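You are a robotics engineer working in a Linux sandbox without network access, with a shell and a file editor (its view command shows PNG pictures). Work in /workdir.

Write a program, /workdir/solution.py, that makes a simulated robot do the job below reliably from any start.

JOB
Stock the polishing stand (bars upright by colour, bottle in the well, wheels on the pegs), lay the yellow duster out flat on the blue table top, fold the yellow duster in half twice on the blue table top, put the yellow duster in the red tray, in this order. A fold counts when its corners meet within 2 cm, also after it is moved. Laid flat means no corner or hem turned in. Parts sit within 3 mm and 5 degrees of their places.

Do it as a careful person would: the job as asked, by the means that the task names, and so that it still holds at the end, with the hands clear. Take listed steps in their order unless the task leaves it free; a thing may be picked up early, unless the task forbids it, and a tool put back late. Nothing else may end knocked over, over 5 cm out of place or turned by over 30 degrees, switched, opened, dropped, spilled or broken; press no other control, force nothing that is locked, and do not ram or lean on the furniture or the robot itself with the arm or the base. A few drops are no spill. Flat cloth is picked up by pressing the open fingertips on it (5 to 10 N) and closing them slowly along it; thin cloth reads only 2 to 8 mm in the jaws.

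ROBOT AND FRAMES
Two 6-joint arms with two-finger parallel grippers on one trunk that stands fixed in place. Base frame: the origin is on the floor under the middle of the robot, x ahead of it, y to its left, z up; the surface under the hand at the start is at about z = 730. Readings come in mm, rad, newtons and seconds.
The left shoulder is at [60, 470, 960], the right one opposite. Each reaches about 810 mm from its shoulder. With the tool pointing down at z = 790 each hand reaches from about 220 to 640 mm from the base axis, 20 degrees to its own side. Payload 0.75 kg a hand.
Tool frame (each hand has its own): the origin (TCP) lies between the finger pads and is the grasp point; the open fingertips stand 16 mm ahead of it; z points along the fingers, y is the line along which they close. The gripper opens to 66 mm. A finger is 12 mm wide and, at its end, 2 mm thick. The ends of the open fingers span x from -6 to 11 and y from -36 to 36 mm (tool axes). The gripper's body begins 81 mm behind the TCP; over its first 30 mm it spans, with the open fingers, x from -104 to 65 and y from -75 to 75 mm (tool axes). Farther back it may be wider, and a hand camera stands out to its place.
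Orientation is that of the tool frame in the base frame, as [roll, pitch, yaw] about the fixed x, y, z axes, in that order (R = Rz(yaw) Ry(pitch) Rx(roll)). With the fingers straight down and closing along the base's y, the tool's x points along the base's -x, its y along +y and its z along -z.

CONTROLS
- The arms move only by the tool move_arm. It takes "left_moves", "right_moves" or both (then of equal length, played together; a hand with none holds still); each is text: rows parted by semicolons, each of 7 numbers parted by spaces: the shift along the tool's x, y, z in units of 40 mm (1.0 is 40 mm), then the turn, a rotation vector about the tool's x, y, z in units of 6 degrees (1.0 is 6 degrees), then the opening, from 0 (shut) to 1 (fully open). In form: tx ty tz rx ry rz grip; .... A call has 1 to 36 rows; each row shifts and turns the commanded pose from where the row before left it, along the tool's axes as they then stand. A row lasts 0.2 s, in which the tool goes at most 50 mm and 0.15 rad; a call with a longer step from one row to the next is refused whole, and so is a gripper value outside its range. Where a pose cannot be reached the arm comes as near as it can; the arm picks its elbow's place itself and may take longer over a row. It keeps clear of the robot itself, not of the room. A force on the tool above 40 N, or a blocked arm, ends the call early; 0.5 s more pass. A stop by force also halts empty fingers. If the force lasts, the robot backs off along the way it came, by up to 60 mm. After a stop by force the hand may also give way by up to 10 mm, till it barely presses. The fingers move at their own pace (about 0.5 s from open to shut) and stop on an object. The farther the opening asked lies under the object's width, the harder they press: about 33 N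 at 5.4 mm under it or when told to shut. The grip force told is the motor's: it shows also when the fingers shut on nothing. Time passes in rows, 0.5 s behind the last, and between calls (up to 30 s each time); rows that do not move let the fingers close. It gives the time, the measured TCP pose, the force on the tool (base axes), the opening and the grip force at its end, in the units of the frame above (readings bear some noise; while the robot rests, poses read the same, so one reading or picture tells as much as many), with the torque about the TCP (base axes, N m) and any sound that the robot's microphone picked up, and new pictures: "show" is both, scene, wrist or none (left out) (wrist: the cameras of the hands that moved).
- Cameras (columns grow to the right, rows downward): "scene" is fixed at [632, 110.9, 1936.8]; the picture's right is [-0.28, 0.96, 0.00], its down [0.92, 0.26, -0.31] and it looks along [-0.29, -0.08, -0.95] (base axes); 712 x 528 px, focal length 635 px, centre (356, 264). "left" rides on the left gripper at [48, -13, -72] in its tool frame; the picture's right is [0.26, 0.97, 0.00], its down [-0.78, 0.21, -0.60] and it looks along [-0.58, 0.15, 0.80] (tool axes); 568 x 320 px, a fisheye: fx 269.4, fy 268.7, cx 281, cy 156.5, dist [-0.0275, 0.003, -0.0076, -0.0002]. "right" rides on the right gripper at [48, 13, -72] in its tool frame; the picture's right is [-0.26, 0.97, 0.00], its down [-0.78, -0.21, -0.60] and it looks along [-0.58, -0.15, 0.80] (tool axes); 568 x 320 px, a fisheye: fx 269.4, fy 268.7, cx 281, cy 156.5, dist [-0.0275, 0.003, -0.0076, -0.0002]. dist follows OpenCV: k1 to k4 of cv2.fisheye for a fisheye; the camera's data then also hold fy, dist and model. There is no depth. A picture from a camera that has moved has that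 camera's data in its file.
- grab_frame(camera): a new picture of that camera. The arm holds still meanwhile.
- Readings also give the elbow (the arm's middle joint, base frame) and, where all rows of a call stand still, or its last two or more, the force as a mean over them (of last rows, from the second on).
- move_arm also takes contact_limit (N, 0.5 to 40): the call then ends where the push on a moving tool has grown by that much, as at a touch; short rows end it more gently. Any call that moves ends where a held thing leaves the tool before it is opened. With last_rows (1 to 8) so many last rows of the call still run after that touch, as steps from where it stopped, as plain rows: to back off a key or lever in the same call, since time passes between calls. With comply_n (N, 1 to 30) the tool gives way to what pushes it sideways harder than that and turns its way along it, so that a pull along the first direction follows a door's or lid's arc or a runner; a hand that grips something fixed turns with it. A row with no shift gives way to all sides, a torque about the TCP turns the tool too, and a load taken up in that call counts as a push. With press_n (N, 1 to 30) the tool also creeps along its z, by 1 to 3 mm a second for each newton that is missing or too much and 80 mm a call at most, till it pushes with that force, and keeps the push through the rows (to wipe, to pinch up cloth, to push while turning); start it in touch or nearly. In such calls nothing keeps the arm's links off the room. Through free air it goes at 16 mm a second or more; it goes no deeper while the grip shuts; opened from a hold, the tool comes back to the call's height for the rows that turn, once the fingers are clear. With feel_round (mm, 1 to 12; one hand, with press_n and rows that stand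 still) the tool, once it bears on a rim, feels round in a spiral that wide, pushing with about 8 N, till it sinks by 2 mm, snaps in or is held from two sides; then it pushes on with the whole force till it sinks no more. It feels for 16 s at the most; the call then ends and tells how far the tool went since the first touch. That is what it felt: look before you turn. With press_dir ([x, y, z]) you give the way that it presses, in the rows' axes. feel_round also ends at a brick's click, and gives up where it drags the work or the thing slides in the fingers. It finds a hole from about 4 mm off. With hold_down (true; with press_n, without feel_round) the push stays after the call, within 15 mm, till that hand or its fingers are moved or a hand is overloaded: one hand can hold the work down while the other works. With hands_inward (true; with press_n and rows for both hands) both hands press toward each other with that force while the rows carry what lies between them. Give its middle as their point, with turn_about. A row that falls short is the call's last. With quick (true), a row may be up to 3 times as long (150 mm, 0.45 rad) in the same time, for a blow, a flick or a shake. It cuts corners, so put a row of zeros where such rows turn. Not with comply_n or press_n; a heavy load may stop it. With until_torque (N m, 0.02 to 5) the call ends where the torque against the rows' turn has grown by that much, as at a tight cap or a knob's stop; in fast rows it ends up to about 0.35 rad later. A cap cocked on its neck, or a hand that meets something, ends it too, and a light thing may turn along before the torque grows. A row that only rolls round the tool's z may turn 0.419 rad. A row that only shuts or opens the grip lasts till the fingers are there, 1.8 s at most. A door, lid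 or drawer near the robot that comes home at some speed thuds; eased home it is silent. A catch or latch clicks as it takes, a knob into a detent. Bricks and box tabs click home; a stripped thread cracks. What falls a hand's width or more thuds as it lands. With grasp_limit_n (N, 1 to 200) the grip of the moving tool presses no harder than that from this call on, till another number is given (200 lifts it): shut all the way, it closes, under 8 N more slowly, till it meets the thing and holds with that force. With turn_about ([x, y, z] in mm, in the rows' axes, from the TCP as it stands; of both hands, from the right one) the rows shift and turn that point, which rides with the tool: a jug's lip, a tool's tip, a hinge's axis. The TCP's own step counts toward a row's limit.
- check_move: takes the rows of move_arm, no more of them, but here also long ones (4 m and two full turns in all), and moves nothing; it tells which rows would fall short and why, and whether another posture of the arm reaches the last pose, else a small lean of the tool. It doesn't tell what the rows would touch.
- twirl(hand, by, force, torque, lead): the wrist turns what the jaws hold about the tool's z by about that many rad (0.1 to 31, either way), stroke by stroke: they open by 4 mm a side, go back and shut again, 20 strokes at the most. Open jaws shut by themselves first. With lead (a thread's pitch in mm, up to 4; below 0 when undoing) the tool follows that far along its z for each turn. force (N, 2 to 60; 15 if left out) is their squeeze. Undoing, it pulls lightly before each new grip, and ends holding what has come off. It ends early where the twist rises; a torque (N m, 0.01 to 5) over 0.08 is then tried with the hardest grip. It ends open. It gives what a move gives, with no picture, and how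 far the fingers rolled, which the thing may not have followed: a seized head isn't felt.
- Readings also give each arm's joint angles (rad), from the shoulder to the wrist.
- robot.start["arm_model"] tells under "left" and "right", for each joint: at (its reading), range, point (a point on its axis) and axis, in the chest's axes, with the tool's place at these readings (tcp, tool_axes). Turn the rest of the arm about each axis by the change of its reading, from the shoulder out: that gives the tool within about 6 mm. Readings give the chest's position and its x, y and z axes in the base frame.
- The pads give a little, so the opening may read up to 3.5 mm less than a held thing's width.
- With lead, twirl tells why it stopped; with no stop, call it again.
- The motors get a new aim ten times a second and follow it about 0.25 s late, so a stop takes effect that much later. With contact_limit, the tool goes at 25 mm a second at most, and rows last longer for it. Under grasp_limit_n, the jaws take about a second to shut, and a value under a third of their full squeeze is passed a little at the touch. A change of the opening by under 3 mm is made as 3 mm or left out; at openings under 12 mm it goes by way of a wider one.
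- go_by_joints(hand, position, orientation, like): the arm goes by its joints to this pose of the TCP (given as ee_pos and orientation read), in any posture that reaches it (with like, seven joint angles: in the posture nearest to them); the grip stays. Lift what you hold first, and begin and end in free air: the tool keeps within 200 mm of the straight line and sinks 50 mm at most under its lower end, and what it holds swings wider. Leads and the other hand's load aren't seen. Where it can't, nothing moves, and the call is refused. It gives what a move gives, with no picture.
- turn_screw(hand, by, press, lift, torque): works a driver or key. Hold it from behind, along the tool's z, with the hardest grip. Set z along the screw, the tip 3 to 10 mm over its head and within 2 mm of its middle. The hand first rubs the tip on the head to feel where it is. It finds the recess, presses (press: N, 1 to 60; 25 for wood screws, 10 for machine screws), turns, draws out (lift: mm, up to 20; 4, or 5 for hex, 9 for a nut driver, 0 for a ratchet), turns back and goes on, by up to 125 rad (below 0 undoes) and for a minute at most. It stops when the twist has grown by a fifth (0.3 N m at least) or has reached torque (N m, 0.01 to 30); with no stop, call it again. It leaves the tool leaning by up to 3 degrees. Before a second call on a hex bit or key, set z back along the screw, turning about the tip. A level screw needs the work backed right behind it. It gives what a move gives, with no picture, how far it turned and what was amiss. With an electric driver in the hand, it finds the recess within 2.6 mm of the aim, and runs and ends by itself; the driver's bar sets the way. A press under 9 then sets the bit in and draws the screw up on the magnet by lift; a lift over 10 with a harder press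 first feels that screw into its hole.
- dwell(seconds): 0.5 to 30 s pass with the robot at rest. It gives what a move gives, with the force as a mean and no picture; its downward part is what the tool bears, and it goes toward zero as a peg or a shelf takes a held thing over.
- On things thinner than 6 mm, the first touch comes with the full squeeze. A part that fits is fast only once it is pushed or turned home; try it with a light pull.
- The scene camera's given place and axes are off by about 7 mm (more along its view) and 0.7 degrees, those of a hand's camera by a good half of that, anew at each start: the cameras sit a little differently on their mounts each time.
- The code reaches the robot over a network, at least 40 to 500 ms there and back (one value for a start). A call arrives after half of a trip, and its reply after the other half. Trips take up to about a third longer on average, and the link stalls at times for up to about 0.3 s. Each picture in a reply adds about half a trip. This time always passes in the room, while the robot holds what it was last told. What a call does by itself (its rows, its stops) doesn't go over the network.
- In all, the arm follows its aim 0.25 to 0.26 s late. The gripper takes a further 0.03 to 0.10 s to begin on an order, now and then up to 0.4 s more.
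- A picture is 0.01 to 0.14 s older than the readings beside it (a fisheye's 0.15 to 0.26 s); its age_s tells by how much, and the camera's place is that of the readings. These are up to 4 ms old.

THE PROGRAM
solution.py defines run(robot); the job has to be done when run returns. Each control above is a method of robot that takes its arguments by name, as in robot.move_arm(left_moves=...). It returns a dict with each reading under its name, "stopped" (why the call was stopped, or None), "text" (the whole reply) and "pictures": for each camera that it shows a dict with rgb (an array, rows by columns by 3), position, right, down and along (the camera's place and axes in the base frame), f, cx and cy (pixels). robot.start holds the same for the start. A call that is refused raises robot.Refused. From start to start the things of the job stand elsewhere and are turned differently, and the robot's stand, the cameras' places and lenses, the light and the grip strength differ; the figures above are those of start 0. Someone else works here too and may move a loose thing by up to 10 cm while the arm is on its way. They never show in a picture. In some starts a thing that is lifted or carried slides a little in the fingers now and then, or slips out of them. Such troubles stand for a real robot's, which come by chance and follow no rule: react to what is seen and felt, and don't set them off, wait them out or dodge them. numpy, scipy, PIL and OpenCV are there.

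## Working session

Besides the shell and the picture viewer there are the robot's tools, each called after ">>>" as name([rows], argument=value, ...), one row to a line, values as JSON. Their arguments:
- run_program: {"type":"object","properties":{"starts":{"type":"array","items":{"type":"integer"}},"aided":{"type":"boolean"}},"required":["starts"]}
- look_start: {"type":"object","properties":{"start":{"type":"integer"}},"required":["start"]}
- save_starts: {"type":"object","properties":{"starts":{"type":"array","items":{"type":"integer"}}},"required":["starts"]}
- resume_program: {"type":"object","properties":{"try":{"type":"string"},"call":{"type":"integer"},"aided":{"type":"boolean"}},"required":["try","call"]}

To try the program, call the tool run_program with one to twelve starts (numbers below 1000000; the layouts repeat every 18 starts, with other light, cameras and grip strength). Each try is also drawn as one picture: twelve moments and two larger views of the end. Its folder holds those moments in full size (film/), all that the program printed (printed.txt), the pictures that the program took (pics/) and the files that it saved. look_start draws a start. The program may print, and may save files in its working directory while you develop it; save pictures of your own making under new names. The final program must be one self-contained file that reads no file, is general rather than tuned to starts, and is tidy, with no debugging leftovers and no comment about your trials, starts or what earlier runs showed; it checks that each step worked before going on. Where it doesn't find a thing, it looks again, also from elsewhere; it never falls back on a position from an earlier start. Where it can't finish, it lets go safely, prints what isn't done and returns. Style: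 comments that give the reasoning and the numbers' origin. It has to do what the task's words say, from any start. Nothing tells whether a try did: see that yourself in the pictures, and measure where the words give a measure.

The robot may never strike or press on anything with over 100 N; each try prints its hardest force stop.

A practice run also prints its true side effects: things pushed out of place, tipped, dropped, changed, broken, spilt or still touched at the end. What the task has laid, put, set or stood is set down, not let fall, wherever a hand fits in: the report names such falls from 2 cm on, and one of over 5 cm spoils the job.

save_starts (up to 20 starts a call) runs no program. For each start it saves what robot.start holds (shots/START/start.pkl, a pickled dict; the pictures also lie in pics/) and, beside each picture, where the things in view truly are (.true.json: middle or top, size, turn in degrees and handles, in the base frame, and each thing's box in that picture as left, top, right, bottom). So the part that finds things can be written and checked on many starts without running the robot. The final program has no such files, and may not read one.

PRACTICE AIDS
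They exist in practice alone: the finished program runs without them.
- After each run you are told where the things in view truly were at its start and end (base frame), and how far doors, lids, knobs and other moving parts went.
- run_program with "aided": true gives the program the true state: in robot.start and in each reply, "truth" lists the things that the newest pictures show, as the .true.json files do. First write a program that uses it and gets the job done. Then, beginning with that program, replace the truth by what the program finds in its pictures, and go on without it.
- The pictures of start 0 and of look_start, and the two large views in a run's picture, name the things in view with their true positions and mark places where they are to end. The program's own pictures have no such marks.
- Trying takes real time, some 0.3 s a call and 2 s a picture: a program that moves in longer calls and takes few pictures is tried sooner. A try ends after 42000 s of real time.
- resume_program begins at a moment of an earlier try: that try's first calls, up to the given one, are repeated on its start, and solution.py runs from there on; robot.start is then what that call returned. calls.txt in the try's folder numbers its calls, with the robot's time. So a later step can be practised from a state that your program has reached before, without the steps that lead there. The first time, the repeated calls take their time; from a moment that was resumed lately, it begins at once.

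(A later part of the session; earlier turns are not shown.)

```bash
cd /workdir; cat dev/folds.py; cat dev/main_k5.py dev/main_g.py; cat dev/debug.py; cat dev/resume.txt; cat dev/queue.txt; cat b.sh
```

```text
def rel(w, tag):
    w.release(); cloth = w.duster(); report(w, tag, cloth); return cloth
def G(**k): globals().update(k)
def peek(w, tag):
    if hasattr(w, 'rig'):
        w.rig.snap(); print('  ', tag, w.rig.s.corners().astype(int).tolist()); return
    w.look(); cloth_truth(w, tag)
def lay_points(end, way, hang, low=9):
    lay = [(hang + 48, hang + 2), (hang, 0.86 * hang), (0.72 * hang, 0.72 * hang), (0.45 * hang, 0.56 * hang), (0.2 * hang, 0.32 * hang), (3, 22), (0, low)]
    return [at(end + step * way, height) for step, height in lay]
def f1c(w, cloth, pitch=0, speed=14, sweep=60, drop=0.86, x=330, quick=False, pre=0, high=25, low=9):
    middle, ahead, _ = cloth.frame(); corners = cloth.quad()
    right, left = (corners[np.argsort(side * corners @ left_of(ahead))[:2]].mean(0) for side in (1, -1))
    across = unit(left - right); centre, width = cloth.chord((left + right) / 2, across, 24)
    pair = w.best_pair(*(w.pinch_options(arm, centre + side * (width / 2 - 8) * across, across, (0,), SPINE_SPAN) for arm, side in zip(w.arms, (1, -1))))
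    apart = w.pinch_both(*pair[1:], SPINE_SPAN, together=True) + 4 + np.clip(0.7 * (SIDE - width), 0, 6)
    hang, y = 131., centre[1]
    def hands(rows): return {arm: [tips_at(at((r[0], y + side * apart / 2), r[1]), -side * np.pi / 2, 10 * DEG, side * r[2] * DEG) for r in rows] for arm, side in zip(w.arms, (1, -1))}
    far = x + hang + sweep
    w.bear(hands(paced([(centre[0], 0, 0), (centre[0], hang + high, pitch), (far - pre, hang + high, pitch)], 15)[1:]))
    lay = [(far - pre, hang + high), (far, hang + high), (x + hang, drop * hang), (x + 0.72 * hang, 0.84 * drop * hang), (x + 0.45 * hang, 0.65 * drop * hang), (x + 0.2 * hang, 0.32 * hang), (x + 3, 22), (x, low)]
    w.bear(hands(paced([(*p, pitch) for p in lay], speed)[1:]))
    w.let_go(*w.arms)
def glide(w, arm, stations, speed=14, hold=True):
    """stations: x, y, height, heading, lean, pitch (degrees; pitch > 0 puts the body to the ridge's left)"""
    h, p, l = Rotation.from_matrix(arm.pose.R @ DOWN).as_euler('ZXY') / DEG
    rows = paced([(*(tips(arm) - (0, 0, TABLE_Z)), h, -l, -p), *stations], speed)[1:]
    path = [tips_at(at(r, r[2]), r[3] * DEG, r[4] * DEG, -r[5] * DEG) for r in rows]
    room = min(arm.room(p) for p in path); cols = w.obstacles(); gap = min(cols.clearance(p(hand_points(max(8, arm.width)))) for p in path)
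    if room < 0.02 or gap < 5: note('path', room, gap)
    w.bear({arm: path}) if hold else w.play({arm: path})
def survey(w, cloth, tag='', high=110):
    middle, ahead, size = cloth.frame(); a = w.left; ns = []
    for k, (x, y) in enumerate(((45, 15), (45, -20), (45, -55))):
        pose = tips_at(at(middle + x * ahead + y * left_of(ahead), high), angle_of(ahead), -0 * DEG)
        w.fly(a, pose, opening=66) if not k else w.go(a, pose)
        ns.append(w.look(a).number)
    note('SURVEY', tag, ns)
def straddle(w, arm, edge, inward, span=60., out=7., thickness=2.4):
    level = w.pinch_pose(arm, edge + (span / 2 - out) * inward, left_of(inward), span=span)
    if level is None: raise Lost
    pin = at(edge + (span - out) * inward, thickness)
    pose = w.pinning(pin, level.R, -inward, span, thickness)
    w.touch(arm, pose, span, PRESS)
    pin, widths = pin + arm.pose.p - pose.p, closing(span, 5)
    w.stroke(arm, [w.pinning(pin, level.R, -inward, max(width, 6), thickness) for width in widths], widths, PRESS)
    note("held", arm.width)
    w.check_hold(arm)
def f2u(w, cloth, span=60., out=7., aside=0., dx=6., H=112., ya=0., over=8., top=45., land=35., low=18., speed=13, comb=30., spy=False):
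    arm, (middle, ahead, size) = w.left, cloth.frame()
    way = left_of(ahead); centre, length = cloth.chord(middle + aside * ahead, way, 20)
    straddle(w, arm, centre - length / 2 * way, way, span, out)
    if spy: peek(w, 'held')
    R = (centre - tips(arm)[:2]) @ way; h = angle_of(ahead) / DEG; note('R', R)
    def go(*rows):
        path = gliding(arm, [(at(centre + y * way + dx * (y + R) / (2 * R) * ahead, z), h, 0, p) for y, z, p in rows], speed)
        if min(arm.room(p) for p in path) < 0: note('ROOM', min(arm.room(p) for p in path))
        w.bear({arm: path})
    go((-0.86 * R, 32, 0.15 * top), (-0.45 * R, 0.82 * H, 0.6 * top), (ya, H, top))
    if spy: peek(w, 'apex')
    E = R + over
    go((0.4 * E, 0.9 * (H + E) / 2, top), (0.72 * E, 0.7 * E, top), (0.93 * E, 38, (top + land) / 2), (E, low, land))
    if spy: peek(w, 'down')
    here = arm.pose; up = upper_finger(here)
    w.play({arm: [here.moved(up * k / 2) for k in (13, 22)]}, {arm: [13, 22]})
    here = arm.pose
    w.go(arm, here.moved(np.r_[comb * way, 2]), here.moved(np.r_[(comb + 20) * way, 25]), speed=10)
    w.go(arm, hovering(arm.pose, FLIGHT), speed=15)
def hands_path(arm, stations, speed):
    """stations: point, heading, tilt toward +x, tilt toward -y (deg)"""
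    R = arm.pose.R; h = heading_of(arm.pose); v = rotvec(R @ hand_turn(h).T) / DEG
    h = stations[0][1] + wrap(h - stations[0][1] * DEG) / DEG
    rows = paced([(*tips(arm), h, -v[1], -v[0]), *((*p, *a) for p, *a in stations)], speed)[1:]
    out = []
    for r in rows:
        R = rot(np.array([-r[5], -r[4], 0]) * DEG) @ hand_turn(r[3] * DEG); out.append(Pose(r[:3] - R @ PINCH, R))
    room = min(arm.room(p) for p in out)
    if room < 0.01: note('ROOM', room, np.argmin([arm.room(p) for p in out]), len(out))
    return out
def f2n(w, cloth, span=40., depth=10., inset=12., R=132., far=35., over=0., dx=0., speed=16, spy=False, low=12, h0=90):
    arm, (middle, ahead, size) = w.left, cloth.frame(); left = left_of(ahead); h = angle_of(ahead) / DEG
    O, length = cloth.chord(middle - (size[0] / 2 - 25) * ahead, left, 12); O = O - (25 - depth) * ahead; L = length / 2 - inset
    w.pinch(arm, tips_at(at(O + L * left, 0), (h + h0) * DEG), span)
    if spy: peek(w, 'held')
    def S(a, r): return at(O + r * np.cos(a * DEG) * left + r * np.sin(a * DEG) * np.sin(far * DEG) * ahead, r * np.sin(a * DEG) * np.cos(far * DEG)), h + h0 - a, 5, 15 * a / 180
    w.bear({arm: hands_path(arm, [S(a, R) for a in (20, 45, 70, 90)], speed)})
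    if spy: peek(w, 'apex')
    w.bear({arm: hands_path(arm, [S(a, R) for a in (115, 140, 162)] + [(at(O - (L + over) * left + dx * ahead, low), h + h0 - 180, 5, 15)], speed)})
    if spy: peek(w, 'down')
    w.let_go(arm); w.spine = O - depth * ahead, ahead
def rehang(w, cloth, span=44., depth=11., inset=13., oinset=13., tension=4., hang=124., sweep=60., speed=20, low=12, spy=False, x=SPINE_X, high=28):
    O, ahead = w.spine; left = left_of(ahead)
    centre, width = cloth.chord(O - 73 * left + 25 * ahead, left, 8)
    spots = []
    for side, ins in ((1, oinset), (-1, inset)):
        m, d = cloth.chord(centre + side * (width / 2 - ins - 6) * left, ahead, 8); spots.append(m - (d / 2 - depth) * ahead + side * 6 * left)
    note('width', width, (spots[0] - O) @ np.c_[ahead, left], (spots[1] - O) @ np.c_[ahead, left])
    pair = w.best_pair(*(w.pinch_options(arm, spot, left, (0,), span) for arm, spot in zip(w.arms, spots)))
    apart = w.pinch_both(*pair[1:], span, together=True) + tension
    if spy: peek(w, 'held')
    here = (tips(w.left) + tips(w.right))[:2] / 2
    end, way = np.array([x, here[1]]), rot_z(SKEW)[:2, 0]; start = end + (hang + sweep) * way
    lay = [(hang + sweep - 12, hang + 2), (hang, 0.86 * hang), (0.72 * hang, 0.72 * hang), (0.45 * hang, 0.56 * hang), (0.2 * hang, 0.32 * hang), (3, 24), (0, low)]
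    w.carry_both([at(here + 40 * way, 0.6 * hang), at(here + 80 * way, hang + high), at(start, hang + high)], apart, 15, yaw=SKEW)
    if spy: peek(w, 'hung')
    w.carry_both([at(end + step * way, height) for step, height in lay], apart, speed, yaw=SKEW)
    w.let_go(*w.arms); w.spine = end - 20 * way + 73 * left_of(way), way
def page_path(l, O, ahead, far=45, R=132, lead=0, lean=0, pitch=0, elead=0, elean=0, epitch=0, over=0, speed=20, late=0, tug=0, back=0, low=12):
    left = left_of(ahead); L = (l[:2] - O) @ left; h = angle_of(left) / DEG; rows = []
    for t in (15, 30, 50, 70, 90, 110, 130, 150, 165, 180):
        s = np.sin(t * DEG); u = t / 180; r = L + (R - 140) * s + over * u * u; f = (far + late * (2 * u - 1)) * DEG
        rows.append((*at(O + r * np.cos(t * DEG) * left + (r * s * np.sin(f) - tug * u ** 3) * ahead, low * (1 - s) + r * s * np.cos(f)), h - t - lead * s - elead * u, lean * s + elean * u, pitch * s + epitch * u))
    if back > 1: rows.append(np.array(rows[-1]) + (*(back * left), 0, 0, 0, 0))
    return [tips_at(q[:3], *q[3:] * DEG) for q in paced([(*l, h, 0, 0), *rows], speed)[1:]]
def f2o(w, cloth, span=40., depth=10., inset=10., spy=False, **k):
    arm, (middle, ahead, size) = w.left, cloth.frame(); left = left_of(ahead)
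    O, length = cloth.chord(middle - (size[0] / 2 - 25) * ahead, left, 12); O = O - (25 - depth) * ahead; L = length / 2 - inset
    w.pinch(arm, tips_at(at(O + L * left, 0), angle_of(left)), span)
    path = page_path(tips(arm), O, ahead, **k); note('room', min(arm.room(p) for p in path))
    for part in np.array_split(np.arange(len(path)), 3 if spy else 1):
        w.bear({arm: [path[i] for i in part]})
        if spy: peek(w, '')
    w.let_go(arm)
def run(robot):
    w = restore(Folder, robot, resumed(robot))
    try:
        job = queued(); cloth = rel(w, 'start')
        exec(job, globals(), dict(w=w, c=cloth))
    except Exception:
        note(traceback.format_exc())
import resource
PEEK = True
LIMIT = 72 * 60
_next = Spreader.next_move
def _limited(self, cloth, done):
    if time.time() - _STATE['w0'] > LIMIT: raise Failed('time')
    return _next(self, cloth, done)
Spreader.next_move = _limited
def run(robot):
    path = resumed(robot)
    w = restore(Folder, robot, path) if path else Folder(Spy(robot))
    try:
        if not path:
            w.calibrate(); w.find_tray(w.look()); note('STOCKED', see_to_stand(w)); checkpoint(w)
        note('bed', w.bed, 'RSS', resource.getrusage(0).ru_maxrss // 1024)
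        w.moves_left = 200
        while time.time() - _STATE['w0'] < LIMIT - 15 * 60:
            note('DUSTER', see_to_duster(w))
        note('STAND', see_to_stand(w), 'RSS', resource.getrusage(0).ru_maxrss // 1024)
    except Exception:
        note(traceback.format_exc())
import pickle, time, traceback
np.set_printoptions(suppress=True, precision=1, linewidth=220)
_OUT = open('out.txt', 'w')
_STATE = {'n': 0, 't': 0, 'log': [], 'w0': time.time()}
def note(*words):
    print('[%d %.0fs %.0fw]' % (_STATE['n'], _STATE['t'], time.time() - _STATE['w0']), *[('%.2f' % w if isinstance(w, float) else w) for w in words], file=_OUT, flush=True)
class Spy:
    def __init__(s, robot): s.r = robot; s.start = robot.start; s.Refused = robot.Refused; s.truth = robot.start.get('truth')
    def __getattr__(s, name):
        def call(**k):
            r = getattr(s.r, name)(**k); _STATE['n'] += 1; _STATE['t'] = r.get('time', _STATE['t'])
            if r.get('truth'): s.truth = r['truth']
            s.last = r
            if r.get('stopped'): note('STOP', r['stopped'][:70])
            ex = [l for l in r['text'].split('\n') if not l.startswith(('time', 'left_', 'right_', 'chest', 'left joints', 'right joints', 'taken', 'stopped', 'stops so far'))]
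            if ex: note('TEXT', ' / '.join(ex)[:200])
            return r
        return call
_look = World.look
def _spy_look(self, arm=None):
    v = _look(self, arm)
    d = dict(rgb=v.rgb.astype(np.uint8), lens=v.lens.__dict__, p=v.pose.p, R=v.pose.R, clear=np.packbits(v.clear), ref=v.reference, name=arm.name if arm else 'scene',
             truth=getattr(self.robot, 'truth', None), hands={a.name: (a.pose.p, a.pose.R, a.width) for a in self.arms}, given={k: self.given[k] + self.errors[k] for k in ('stand', 'table') if k in self.given})
    pickle.dump(d, open('v%03d.pkl' % _STATE['n'], 'wb'))
    v.number = _STATE['n']
    return v
World.look = _spy_look
def save_world(w, f='world.pkl'):
    pickle.dump(dict(errors=w.errors, given={k: (v.p, v.R) if isinstance(v, Pose) else v for k, v in w.given.items()}, refs=w.references), open(f, 'wb'))
class _P(pickle.Pickler):
    def persistent_id(s, o):
        if isinstance(o, Pose): return ('Pose', o.p, o.R)
        if isinstance(o, Part): return ('Part', o.colour, o.pose.p, o.pose.R)
        if isinstance(o, Arm): return ('Arm', o.name)
        if isinstance(o, (View, Matches, Spy)): return ('none',)
        return None
def checkpoint(w, tag=''):
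    note('CHECKPOINT', tag)
    d = {k: v for k, v in w.__dict__.items() if k not in ('robot', 'sightings', 'left', 'right', 'arms')}
    _P(open('ck%03d.pkl' % _STATE['n'], 'wb')).dump(dict(w=d, arms={a.name: a.__dict__ for a in w.arms}, n=_STATE['n'], truth=w.robot.truth))
def restore(cls, robot, path):
    w = cls.__new__(cls); w.robot = Spy(robot); w.left = Arm.__new__(Arm); w.right = Arm.__new__(Arm); w.arms = (w.left, w.right); w.sightings = []
    class U(pickle.Unpickler):
        def persistent_load(s, i): return Pose(i[1], i[2]) if i[0] == 'Pose' else getattr(w, i[1]) if i[0] == 'Arm' else Part(i[1], Pose(i[2], i[3])) if i[0] == 'Part' else None
    d = U(open(path, 'rb')).load(); w.__dict__.update(d['w'])
    for k, v in d['arms'].items(): getattr(w, k).__dict__.update(v)
    _STATE['n'] = d['n']
    if not w.robot.truth: w.robot.truth = d['truth']
    return w
def resumed(robot):
    """The checkpoint, of those named in dev/resume.txt, that fits the state in which this run begins."""
    if robot.start['time'] < 0.5: return None
    class U(pickle.Unpickler):
        def persistent_load(s, i): return i
    def miss(path):
        d = U(open(path, 'rb')).load()
        return sum(norm(d['arms'][n]['read_pose'][1] - robot.start[n + '_ee_pos']) for n in ('left', 'right'))
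    paths = ['/workdir/runs/' + l.strip() for l in open('/workdir/dev/resume.txt') if l.strip()]
    best = min(paths, key=miss); note('resumed', best, miss(best))
    return best
def true(w, name): return [t for t in (w.robot.truth or []) if t['name'] == name]
def cloth_truth(w, tag=''):
    if tag in ('tent', 'sheet', 'laid') or tag.endswith('!'): w.look()
    t = true(w, 'yellow duster')
    if not t: note(tag, 'no cloth truth'); return None
    c = np.array(t[0]['own_corners']); c[:, 2] -= 730
    note(tag, 'CLOTH', c.astype(int).tolist(), 'top', t[0]['top_z'] - 730, 'open', t[0].get('lies_open'))
    return c
def report(w, tag, cloth, ok=None):
    t = true(w, 'yellow duster'); m, ahead, size = cloth.frame()
    words = [np.round(size), 'short %d' % cloth.shortfalls().max(), 'fill %.3f' % (cloth.area / size.prod()), round(angle_of(ahead) / DEG), ok]
    if t:
        t = t[0]; c = np.array(t['own_corners']) - (0, 0, 730)
        local = np.c_[(c[:, :2] - m) @ np.array([ahead, left_of(ahead)]).T, c[:, 2]]
        gaps = [(round(norm(c[i] - c[j])), round(norm((c[i] - c[j])[:2]))) for i in range(4) for j in range(i) if norm(c[i] - c[j]) < 120]
        words = [np.round(local).astype(int).tolist(), 'top', round(t['top_z'] - 730), 'GAP', gaps if len(gaps) < 3 else np.max(gaps, 0)] + words
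    note('=', tag, *words); checkpoint(w)
    if ok is not None and PEEK and size.min() < 175 and size.min() > 130 and (size.max() < 175 or size.max() > 275):
        ys = (19, -16, -51) if size.max() < 200 else (104, 69, 34, -66, -101, -136)
        a = w.left; ns = []
        for y in ys:
            poses = [tips_at(at(m - 15 * ahead + y * left_of(ahead), 105), angle_of(ahead), -15 * DEG, -p * DEG) for p in (0, 5, 10, 15, 20, 25, 30)]
            pose = next((p for p in poses if a.room(p) > 0.03), None)
            if pose is None: note('no survey'); continue
            w.fly(a, pose, opening=66); ns.append(w.look(a).number)
        note('SURVEY', tag, ns); w.park()
PEEK = False
109_start54/ck236.pkl
109_start54/ck252.pkl
109_start49/ck246.pkl
109_start49/ck262.pkl
124_start58/ck254.pkl
124_start64/ck271.pkl
124_start65/ck262.pkl
124_start69/ck274.pkl
124_start66/ck291.pkl
124_start60/ck310.pkl
124_start64/ck255.pkl
129_start64/ck272.pkl

#!/bin/sh
cat dev/exp.py dev/folds.py dev/$1.py > /tmp/main.py && python3 build.py /tmp/main.py
```

```bash
cd /workdir; cat src/55_cloth.py src/60_hands.py
```

```text
# ---------------------------------------------------------------- seeing the duster

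SIDE = 292.0                            # of the square duster, measured in pictures of it lying flat
STEP = 2.0
BLUNT = 10.0                            # a corner that stays so far inside the square is turned in
SHORTEST_HEM = 85.0                     # on less there is no room for both hands


def cross(a, b):
    return a[..., 0] * b[..., 1] - a[..., 1] * b[..., 0]


def meeting(first, second):
    """Where two lines, a point and a direction each, cross."""
    (a, u), (b, v) = first, second
    return a + u * cross(b - a, v) / (cross(u, v) + 1e-9)


class Corner:
    """A point of the outline with the directions of the two borders that leave it."""

    def __init__(self, point, legs, bow, view):
        self.point, self.legs = point, legs
        self.inward = unit(legs[0] + legs[1])
        self.angle = np.arccos(np.clip(legs[0] @ legs[1], -1, 1))
        # How unlike the duster's own corner it is, whose hems run straight and at a right angle: 1 to 2 for those.
        self.doubt = abs(self.angle - np.pi / 2) / (10 * DEG) + bow / 2
        # Folds make corners too, but mostly blunt ones, and their bulges are unevenly lit.
        grid = np.array([(a, b, 1) for a in range(5, 50, 3) for b in range(5, 50, 3) if a + b < 62], float)
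        shade = np.log(view.colours(view.project(grid @ [[*legs[0], 0], [*legs[1], 0], at(point, 2)]), 0.5)[:, :2].mean(1) + 4)
        uneven = np.std(shade - grid @ np.linalg.lstsq(grid, shade, rcond=None)[0])
        self.chance = 1 / (1 + np.exp(max(0.0, self.angle - np.pi / 2) / (10 * DEG)) * (uneven / 0.06) ** 1.6)

    @property
    def clean(self):
        return self.doubt < 3.3

    def inside(self, depth):
        return self.point + depth * self.inward


class Hem:
    """A straight stretch of the outline from a corner on; a whole one ends at the next corner."""

    def __init__(self, start, end, side, whole, chance=1.0, doubt=0.0):
        self.start, self.end, self.whole, self.chance, self.doubt = start, end, whole, chance, doubt
        self.way, self.length = unit(end - start), norm(end - start)
        self.inward = side * left_of(self.way)


class Cloth:
    """The duster's outline on the table, counterclockwise, with a point every STEP mm."""

    def __init__(self, view, blob, height):
        self.view = view
        contours = cv2.findContours(blob.astype(np.uint8), cv2.RETR_EXTERNAL, cv2.CHAIN_APPROX_NONE)[0]
        pixels = gaussian_filter1d(max(contours, key=len)[:, 0].astype(float), 1.0, axis=0, mode="wrap")
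        pixels = self.on_edge(pixels)
        points = view.lift(pixels, height)[:, :2]
        if cross(points, np.roll(points, -1, 0)).sum() < 0:
            points = points[::-1]
        along = np.r_[0, np.cumsum(norm(points - np.roll(points, -1, 0)))]
        self.outline = np.array([np.interp(np.arange(0, along[-1], STEP), along[:-1], axis) for axis in points.T]).T
        self.area = cross(points, np.roll(points, -1, 0)).sum() / 2
        self.middle = view.lift(mask_pixels(blob).mean(0), height)[:2]
        pixels = view.project(np.c_[self.outline, np.full(len(self.outline), TABLE_Z + height)])
        columns, rows = np.rint(pixels).astype(int).T
        self.free = view.shows(pixels) & grown(view.clear, -3)[rows.clip(0, blob.shape[0] - 1),
                                                               columns.clip(0, blob.shape[1] - 1)]

    def on_edge(self, pixels):
        """Move border pixels to where the colour is half way from yellow to its surroundings."""
        along = unit(np.roll(pixels, -2, 0) - np.roll(pixels, 2, 0))
        normals, offsets = np.c_[-along[:, 1], along[:, 0]], np.arange(-3, 3.1, 0.5)
        yellow = self.view.colours(pixels[:, None] + offsets[:, None] * normals[:, None]) @ (1.0, 0.3, -1.0)
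        change = np.diff(yellow, axis=1) ** 2
        shift = change @ (offsets[1:] - 0.25) / (change.sum(1) + 1e-6)
        return pixels + gaussian_filter1d(shift, 1.0, mode="wrap")[:, None] * normals

    def corners(self):
        """The outline's convex bends, sharpest first."""
        points, span = self.outline, int(30 / STEP)
        back, ahead = unit(np.roll(points, span, 0) - points), unit(np.roll(points, -span, 0) - points)
        angles = np.arctan2(cross(ahead, back), np.sum(ahead * back, 1)) % (2 * np.pi)
        found = []
        for k in np.argsort(angles):
            around = np.arange(k - span, k + span + 1) % len(points)
            if angles[k] > 140 * DEG or angles[around].min() < angles[k] or not self.free[around[5:-5]].all():
                continue
            lines, bow = [], 0.0
            for side in (1, -1):
                leg = (k + side * np.arange(int(8 / STEP), int(60 / STEP))) % len(points)
                leg = points[leg[self.free[leg]]] if self.free[leg].sum() > 8 else points[leg]
                axes = np.linalg.svd(leg - leg.mean(0))[2]
                lines.append((leg.mean(0), axes[0] * np.sign(axes[0] @ (leg.mean(0) - points[k]))))
                bow = max(bow, np.abs((leg - leg.mean(0)) @ axes[1]).max())
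            meet = meeting(*lines)
            blunt = norm(meet - points[k])
            found.append(Corner(meet if blunt < 8 else points[k], (lines[0][1], lines[1][1]), max(bow, blunt / 3), self.view))
        return found

    def hems(self):
        """The straight stretches of the outline that begin at a corner."""
        corners, found = [corner for corner in self.corners() if corner.doubt < 4.5], []
        for corner, side in itertools.product(corners, (1, -1)):
            first = np.argmin(norm(self.outline - corner.point))
            indices = (first + side * np.arange(int((SIDE + 24) / STEP))) % len(self.outline)
            run = self.outline[indices] - corner.point
            for k in range(len(run) - 1, int(SHORTEST_HEM / STEP), -1):
                way, length = unit(run[k]), norm(run[k])
                if (np.abs(cross(run[:k], way)).max() < 4 + length / 30 and way @ corner.legs[side < 0] > np.cos(20 * DEG)
                        and length > SHORTEST_HEM and self.free[indices[:k]].mean() > 0.8):
                    partners = [other for other in corners if norm(other.point - corner.point - run[k]) < 28
                                and norm(other.point - corner.point) > SIDE - 30]
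                    if not partners or partners[0].chance < corner.chance:
                        found.append(Hem(corner.point, corner.point + run[k], side, False, corner.chance, corner.doubt))
                    if partners and side > 0:
                        # A fold across the duster has two square corners as well, so a whole hem is less sure.
                        other = partners[0]
                        chance = np.sort([corner.chance, other.chance]) @ (0.3, 0.7) - 0.15
                        found.append(Hem(corner.point, other.point, side, True, chance, max(corner.doubt, other.doubt)))
                    break
        return found

    def rectangle(self):
        """Corners of the rectangle along whose sides most of the outline runs, counterclockwise."""
        points = self.outline[self.free]
        (x, y), size, angle = cv2.minAreaRect(points.astype(np.float32))

        def misses(v):
            local = np.abs((points - v[:2]) @ rot_z(v[2])[:2, :2])
            return (local - v[3:]).max(1)

        v = least_squares(misses, [x, y, angle * DEG, size[0] / 2, size[1] / 2], loss="cauchy",
                          f_scale=2.0, x_scale=[1, 1, 0.01, 1, 1]).x
        return v[:2] + (v[3:] * [(1, 1), (-1, 1), (-1, -1), (1, -1)]) @ rot_z(v[2])[:2, :2].T

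    def frame(self):
        """That rectangle's middle, the direction of its sides that point away from the robot, and its depth and width."""
        corners = self.rectangle()
        sides = np.roll(corners, -1, 0) - corners
        k = np.argmax(unit(sides)[:, 0])
        return corners.mean(0), unit(sides[k]), norm(sides[[k, k - 1]])

    def end(self, way, width, guess, depth):
        """The middle of the duster's last `depth` mm along `way`, and the direction that this end faces.
        The duster is `width` wide there, with its middle about in line with the point `guess`."""
        points = self.outline[self.free]
        front = (points @ way).max(initial=-1e3)
        points = points[points @ way > front - depth]
        if len(points) * STEP < 0.6 * width:
            raise Lost

        def misses(v):
            local = (points - v[:2]) @ rot_z(angle_of(way) + v[2])[:2, :2]
            return np.r_[softened(np.maximum(local[:, 0], np.abs(local[:, 1]) - width / 2), 2.0), cross(way, v[:2] - guess) / 20]

        starts = [guess + (front - 3 - guess @ way) * way + aside * left_of(way) for aside in (0, -20, 20)]
        v = min((least_squares(misses, [*start, 0.0], x_scale=[1, 1, 0.01]) for start in starts), key=lambda fit: fit.cost).x
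        return v[:2], rot_z(angle_of(way) + v[2])[:2, 0]

    def beyond(self, point, way):
        """By how much the border lies past a point near it, along `way`; 0 if that border is hidden."""
        along, aside = ((self.outline[self.free] - point) @ np.c_[way, left_of(way)]).T
        near = (np.abs(along) < 30) & (np.abs(aside) < 62)
        return np.median(along[near]) if near.sum() > 8 else 0.0

    def chord(self, point, way, half_width=12.0):
        """The middle and the length of the cloth's extent along `way` through a point."""
        offsets = self.outline - point
        along = offsets[np.abs(cross(offsets, way)) < half_width] @ way
        if not along.min(initial=0) < 0 < along.max(initial=0):
            raise Lost
        back, front = np.median(along[along < 0]), np.median(along[along > 0])
        return point + (back + front) / 2 * way, front - back

    def nearest(self, point):
        return self.outline[np.argmin(norm(self.outline - point))]

    def square(self):
        """Whether the whole square shows, its corners perhaps turned in."""
        return np.abs(sides_of(self.rectangle()) - SIDE).max() < 22

    def quad(self):
        """Where the hems would meet if they ran straight on at each corner of that rectangle."""
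        corners, meets = self.rectangle(), []
        for k, corner in enumerate(corners):
            lines = []
            for other in corners[[k - 1, k - 3]]:
                way, offsets = unit(other - corner), self.outline - corner
                along, aside = offsets @ way, cross(way, offsets)
                near = (np.abs(aside) < 25) & (along > 30) & (along < 150)
                fit = least_squares(lambda v: v[0] + v[1] * along[near] / 100 - aside[near], [0, 0], loss="cauchy").x if near.any() else (0, 0)
                lines.append((corner + fit[0] * left_of(way), way + fit[1] / 100 * left_of(way)))
            meets.append(meeting(*lines))
        return np.array(meets)

    def shortfalls(self):
        """How far the outline stays from each of those points."""
        return np.array([norm(self.outline - corner).min() for corner in self.quad()])

    def sides(self):
        """The hems of that square, less what is turned in at their ends."""
        corners, trims = self.quad(), [1.4 * short * (short > BLUNT) for short in self.shortfalls().clip(0, 35)]
        ways = unit(corners - np.roll(corners, 1, 0))
        return [Hem(corners[k - 1] + trims[k - 1] * ways[k], corners[k] - trims[k] * ways[k], 1, True,
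                    1 - 0.6 * (trims[k - 1] > 0) - 0.6 * (trims[k] > 0)) for k in range(4)]

    def flat(self, blunt):
        return (self.area > 0.96 * SIDE ** 2 and np.abs(sides_of(self.rectangle()) - SIDE).max() < 14
                and self.shortfalls().max() < blunt)

    def folded(self, length):
        """Whether the outline is a neat rectangle, half the duster's side by `length`. A fold's bend takes up to 5 mm,
        and layers that miss each other by 2 cm add 1 cm or more."""
        size = np.sort(self.frame()[2])
        excess = size - (SIDE / 2, length)
        return -11 < excess.min() and excess.max() < 10 and self.area > 0.93 * size.prod() and self.shortfalls().max() < 18


def sides_of(corners):
    return norm(corners - np.roll(corners, -1, 0))


def cloth_in(view, height=2.0):
    """The duster as a picture shows it, taken to lie so high over the table; None if it doesn't show."""
    # The arms are known only roughly by their poses. Better, all that is neither duster nor table hides something.
    known, view.clear = view.clear, np.ones_like(view.clear)
    yellow, (u, v) = view.painted("yellow"), (view.chroma - view.reference).transpose(2, 0, 1)
    view.clear = known | grown(grown(yellow | (v - u > -0.2) & (view.light > 22), 2), -2)
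    found = blobs(grown(grown(yellow, 2), -2), 300)
    return Cloth(view, found[0], height) if found else None
# ---------------------------------------------------------------- pinching and carrying cloth

PINCH = np.array([TIP_X, 0.0, TIP])     # where the fingertips meet, in the tool frame
SPAN = 36.0                             # the opening with which a pinch begins; from less the cloth slips out
PRESS = 6.0                             # N; with the joints' friction the fingertips then press about 9
TILTS = np.arange(-24, 79, 3) * DEG
# Corner points of what the hand has within the box of its body: bracket, rails, camera, wrist and fingers.
HAND_SHAPE = np.vstack([box_points(-104, 0, -42, 42, -111, -81), box_points(-28, 28, -75, 75, -111, -81),
                        box_points(30, 72, -34, 34, -110, -61), box_points(-45, 45, -45, 45, -260, -140),
                        box_points(-2, 9, -20, 20, TIP, TIP)])


class Lost(Exception):
    """A hand did not get the duster, or no longer has it."""


def tips_at(point, heading, lean=0.0, pitch=0.0, roll=0.0):
    """A hand with its fingertips at a point, and the ridge in its jaws along `heading`. The fingers swing from
    straight down by `lean` along the ridge, which leaves the jaws level, and then by `pitch` to its left."""
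    R = rot(pitch * rot_z(heading)[:, 0]) @ hand_turn(heading, lean) @ rot_z(-roll)
    return Pose(point - R @ PINCH, R)


def reaching(arm, point, heading, least=-np.inf, roll=0.0):
    """Such poses for each of the TILTS in the arm's plane, with no less lean than `least`."""
    off = bearing(arm, point) - heading
    leans = np.maximum(least, np.arcsin(np.sin(TILTS) * np.cos(off)))
    pitches = np.arctan(np.tan(TILTS) * np.sin(off))
    return [tips_at(point, heading, lean, pitch, roll) for lean, pitch in zip(leans, pitches)]


def least_lean(apart):
    """Hands that face each other have to lean apart by so much, or their brackets meet."""
    return min(36 * DEG, (255 - apart) * 0.22 * DEG)


def tips(arm):
    return arm.pose(PINCH)


def holding(arm):
    return 0.8 < arm.width < 16         # empty jaws read 0, a pinch of the duster 2 and more


def closing(span, step):
    """Openings, one for each row, that shut the jaws slowly. They take no small steps under 12 mm."""
    return np.r_[np.linspace(span, 13, int(span / step) - 1)[1:], 0, 0]


def angle_of(way):
    return np.arctan2(way[1], way[0])


def left_of(way):
    return np.array([-way[1], way[0]])


def bearing(arm, point):
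    """The heading from the shoulder to a point: leaning this way lengthens the reach most."""
    return angle_of(point[:2] - arm.shoulder[:2])


def heading_of(pose):
    """The heading that a hand has when it is set upright by the shortest turn."""
    axis = np.cross(pose.R[:, 2], -UP)
    return angle_of(-rot(unit(axis) * np.arctan2(norm(axis), -pose.R[2, 2])) @ pose.R[:, 0])


def hands_gaps(lefts, rights):
    """The gap between the hands for each pair of these poses: the widest slab that fits between them."""
    yaw = angle_of(lefts[0](PINCH) - rights[0](PINCH))
    normals = np.array([(rot_z(yaw + turn * DEG) @ rot_y(tilt * DEG))[:, 0]
                        for turn in (-30, 0, 30) for tilt in range(-45, 46, 15)]).T
    left, right = (np.array([pose(HAND_SHAPE) for pose in poses]) @ normals for poses in (lefts, rights))
    return (left.min(1)[:, None] - right.max(1)).max(2)


def forearm_gap(arm, pose, other):
    """How near the other hand, at its pose, is to the axis of this arm's forearm."""
    return norm(np.linspace(*arm.joints_at(arm.solve(pose)), 12)[:, None] - other(HAND_BODY)).min()


def paced(stations, speed):
    """One row of numbers for each row of a move through these stations."""
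    lengths = np.r_[0, np.cumsum(norm(np.diff(stations, axis=0)) + 1e-3)]
    marks = lengths[-1] * np.r_[0, eased(lengths[-1] / speed)]
    return np.array([np.interp(marks, lengths, column) for column in np.transpose(stations)]).T


def flinging(end, way, start, run, length):
    """The points, one for each row, at which the fingertips fling out what hangs `length` below them, and lay it down.

    Let straight down, its lower end would as likely turn under as not. So the hands go along `way` for half of its
    swing, from `start` to `run` beyond the `end`, and drop as it whips out ahead of them. Then they draw it back, slowly
    lest it slide on. The numbers are those that opened the worst curled ends in a model of a hanging chain.
    """
    low = 0.54 * length
    swing = [(start, length + 40), (0.47 * start + 0.53 * run, length + 22), (run, length + 40), (run - 32, min(length, low + 122))]
    drag = paced([(run - 46, low), (0.56 * (run - 46), 0.8 * low), (0.24 * (run - 46), 0.45 * low), (8, 24), (0, 9)], 28)
    return [at(end + step * way, height) for step, height in [*swing, *drag]]


class Pincher(Stocker):
    rolls = None                        # by how much each hand, as it pinched, was turned from facing the other

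    def carried(self, arm, options, quick_rows):
        """A path through one of each row's poses: it tilts the hand as little and as smoothly as the reach and
        the things around allow. The first row of `options` is where the hand stands."""
        offs = np.array([rotvec(arm.pose.R @ pose.R.T) for pose in options[0]])
        first = np.argmin(norm(offs))
        columns, body = self.obstacles(), hand_points(8)
        change, calm_rows = np.abs(TILTS - TILTS[:, None]), len(options) - 1 - quick_rows
        totals, rows, choices, joints = 9 * change[first], [], [], []
        for k, poses in enumerate(options[1:], 1):
            askew = rot(offs[first] * max(0.0, 1 - k / max(12, 0.6 * calm_rows)))     # what the hand is turned otherwise goes out on the way
            rows.append([Pose(pose(PINCH) - askew @ pose.R @ PINCH, askew @ pose.R) for pose in poses])
            joints.append(np.array([arm.solve(pose) for pose in rows[-1]]))
            rooms = np.minimum(joints[-1] - arm.low, arm.high - joints[-1]).min(1)
            gaps = np.array([min(columns.clearance(pose(body)), pose(HAND_BODY)[:, 2].min() - TABLE_Z) for pose in rows[-1]])
            steps = change + 99 * (change > (7 if k <= calm_rows else 19) * DEG)
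            if k > calm_rows:           # a joint turns 0.4 rad in a row; for more, the row lasts longer
                steps = steps + 20 * (np.abs(joints[-1][:, None] - joints[-2]).max(2) - 0.36).clip(0)
            choices.append((totals + steps).argmin(1))
            totals = (totals + steps).min(1) + 0.3 * np.abs(TILTS) + 100 * (0.05 - rooms).clip(0) + 0.3 * (15 - gaps).clip(0)
        path, k = [], totals.argmin()
        for poses, choice in zip(rows[::-1], choices[::-1]):
            path.insert(0, poses[k])
            k = choice[k]
        gap, room = min(columns.clearance(pose(body)) for pose in path), min(arm.room(pose) for pose in path)  # dbg
        if gap < 8 or room < 0: note("CARRY TIGHT", arm.name, gap, room)  # dbg
        return path

    def carry(self, arm, points, heading=None, speed=22.0, fling=()):
        """Take the fingertips through the points, and then through those of a `fling`, one in each row.
        By the last of the former the hand is turned to `heading`, or else in line with the arm."""
        points = paced([tips(arm), *points], speed)
        near, far = bearing(arm, points[0]), bearing(arm, points[-1])
        headings = np.linspace(near + wrap(heading_of(arm.pose) - near),
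                               far + (0.0 if heading is None else wrap(heading - far)), len(points))
        rows = [*zip(points, headings), *((point, headings[-1]) for point in fling)]
        self.bear({arm: self.carried(arm, [reaching(arm, *row) for row in rows], len(fling))}, len(fling))

    def carry_both(self, middles, apart, speed=22.0, toe=0.0, fling=(), yaw=0.0):
        """The same for the middle between both hands' fingertips. By the second point the hands are so far apart
        and side by side, facing `yaw`. With `toe` they turn the ends of what they hold away from the robot."""
        left, right = tips(self.left), tips(self.right)
        undone = np.maximum(0.0, 1 - np.arange(len(middles) + 1) / 2)
        yaws, spans = yaw + undone * wrap(angle_of(left - right) - np.pi / 2 - yaw), apart + undone * (norm(left - right) - apart)
        stations = [*paced(np.c_[[(left + right) / 2, *middles], 200 * yaws, spans], speed),     # a turn counts 200 mm a rad
                    *((*point, 0.0, apart) for point in fling)]
        paths = {arm: self.carried(arm, [
            reaching(arm, (x, y, z) + side * span / 2 * rot_z(turn / 200)[:, 1], turn / 200 - side * np.pi / 2,
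                     least_lean(span), self.rolls[arm.name] - side * toe) for x, y, z, turn, span in stations], len(fling))
            for arm, side in zip(self.arms, (1, -1))}
        gap = min(hands_gaps([a], [b]).min() for a, b in zip(*paths.values()))  # dbg
        if gap < 10: note("HANDS TIGHT", gap)  # dbg
        self.bear(paths, len(fling))

    def bear(self, paths, quick_rows=0):
        """Play paths, their last rows in a quick call, and make sure that the hands still hold."""
        count = len(next(iter(paths.values()))) - quick_rows
        for part, options in [(slice(count), {})] + [(slice(count, None), {"quick": True})] * (quick_rows > 0):
            if self.play({arm: path[part] for arm, path in paths.items()}, **options):
                raise Lost
            self.check_hold(*paths)

    def check_hold(self, *arms):
        if not all(holding(arm) for arm in arms):
            raise Lost

    def pinch_options(self, arm, spot, along, turns, span):
        """(cost, pose) for the ways to pinch at a spot, with the ridge turned from the direction `along` by
        one of `turns`. Upright and unturned is best."""
        columns, points, ahead = self.obstacles(), hand_points(span), bearing(arm, spot)
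        options = []
        for turn, flip in itertools.product(np.multiply(turns, DEG), (0, np.pi)):
            heading = angle_of(along) + turn + flip
            off = abs(wrap(heading - ahead))
            for lean in np.arange(-36, 37, 6) * DEG if off < 150 * DEG else ():
                pose = tips_at(at(spot, 0), heading, lean)
                if min(arm.room(pose), arm.room(hovering(pose, 75))) > 0.02:
                    gap = min(columns.clearance(pose(points)), columns.clearance(hovering(pose, 75)(points)))
                    if gap > 4:
                        options.append((1.5 * abs(lean) + lean ** 2 + abs(turn) + 0.25 * off - min(gap, 20) / 20, pose))
        return options

    def pinch_pose(self, arm, spot, along, turns=(0,), span=SPAN):
        """The best of those poses, or None."""
        options = self.pinch_options(arm, spot, along, turns, span)
        return min(options, key=lambda option: option[0], default=(0, None))[1]

    def best_pair(self, lefts, rights):
        """Of both hands' options, the cheapest pair (cost, left pose, right pose) that leaves room between the
        hands, and with which the wrists can turn till the hands are side by side; or None."""
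        if not lefts or not rights:
            return None
        turn = wrap(np.pi / 2 - angle_of(lefts[0][1](PINCH) - rights[0][1](PINCH)))
        costs = [np.array([cost + 99 * (abs(wrap(heading_of(pose) - bearing(arm, pose.p)) + turn) > 145 * DEG)
                           for cost, pose in options]) for arm, options in zip(self.arms, (lefts, rights))]
        lefts, rights = ([pose for _, pose in options] for options in (lefts, rights))
        totals = costs[0][:, None] + costs[1] + 99 * (hands_gaps(lefts, rights) < 15) + abs(turn) / 2
        for i, k in zip(*np.unravel_index(totals.argsort(axis=None), totals.shape)):
            if totals[i, k] > 50 or abs(turn) > 112 * DEG:
                return None
            # Closer than 65 mm the robot takes the arms to meet.
            if min(forearm_gap(self.left, lefts[i], rights[k]), forearm_gap(self.right, rights[k], lefts[i])) > 70:
                return totals[i, k], lefts[i], rights[k]
        return None

    def pinch_both(self, left, right, span=SPAN, together=False):
        """Pinch at both poses, the nearer one first, since the other arm reaches over it. Returns their distance.

        Closing `together`, both hands press before either draws the duster out of shape.
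        """
        facing = angle_of(left(PINCH) - right(PINCH))
        self.rolls = {"left": heading_of(left) - facing - np.pi, "right": heading_of(right) - facing}
        for arm, pose in sorted(zip(self.arms, (left, right)), key=lambda pair: pair[1].p[0]):
            if together:
                self.touch(arm, pose, span, PRESS)
            else:
                self.pinch(arm, pose, span)
        if together:
            widths = closing(span, 5)
            if self.hold_still({arm: widths for arm in self.arms}, len(widths), grasp_limit_n=200):
                self.hold_still({arm: 0 for arm in self.arms}, 2)       # the ridge shifting in the jaws can stop them
            note("pinched both", self.left.width, self.right.width)
            self.check_hold(*self.arms)
        return norm(tips(self.left) - tips(self.right))

    def touch(self, arm, pose, span, force):
        """Come down on the table at a pose, the fingers `span` apart."""
        if pose is None:
            raise Lost
        self.fly(arm, hovering(pose, 75), opening=span)
        self.go(arm, hovering(pose, 18), speed=15)
        self.play({arm: [pose.raised(9)]})
        self.press(arm, force, 8)
        note("pressed", arm.name, tips(arm), arm.pose.p - pose.p, arm.force, "heading", heading_of(pose) / DEG, "lean", np.arccos(min(1, -pose.R[2, 2])) / DEG)

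    def stroke(self, arm, path, widths, force):
        """Go through a path on the table while the fingertips keep pressing."""
        self.play({arm: path}, {arm: widths}, pressing=True, press_n=force, press_dir=list(arm.aim_R.T @ -UP), grasp_limit_n=200)

    def pinch(self, arm, pose, span=SPAN):
        """Press the open fingertips on the table at a pose and close them."""
        self.touch(arm, pose, span, PRESS)
        widths = closing(span, 6)
        self.stroke(arm, [arm.pose] * len(widths), widths, PRESS)
        note("pinched", arm.name, arm.pose.p - pose.p, arm.force, arm.width)
        self.check_hold(arm)

    def let_go(self, *arms):
        self.hold_still({arm: 24.0 for arm in arms}, 2)
        self.play({arm: line(arm.pose, hovering(arm.pose, FLIGHT), 15) for arm in arms})
```

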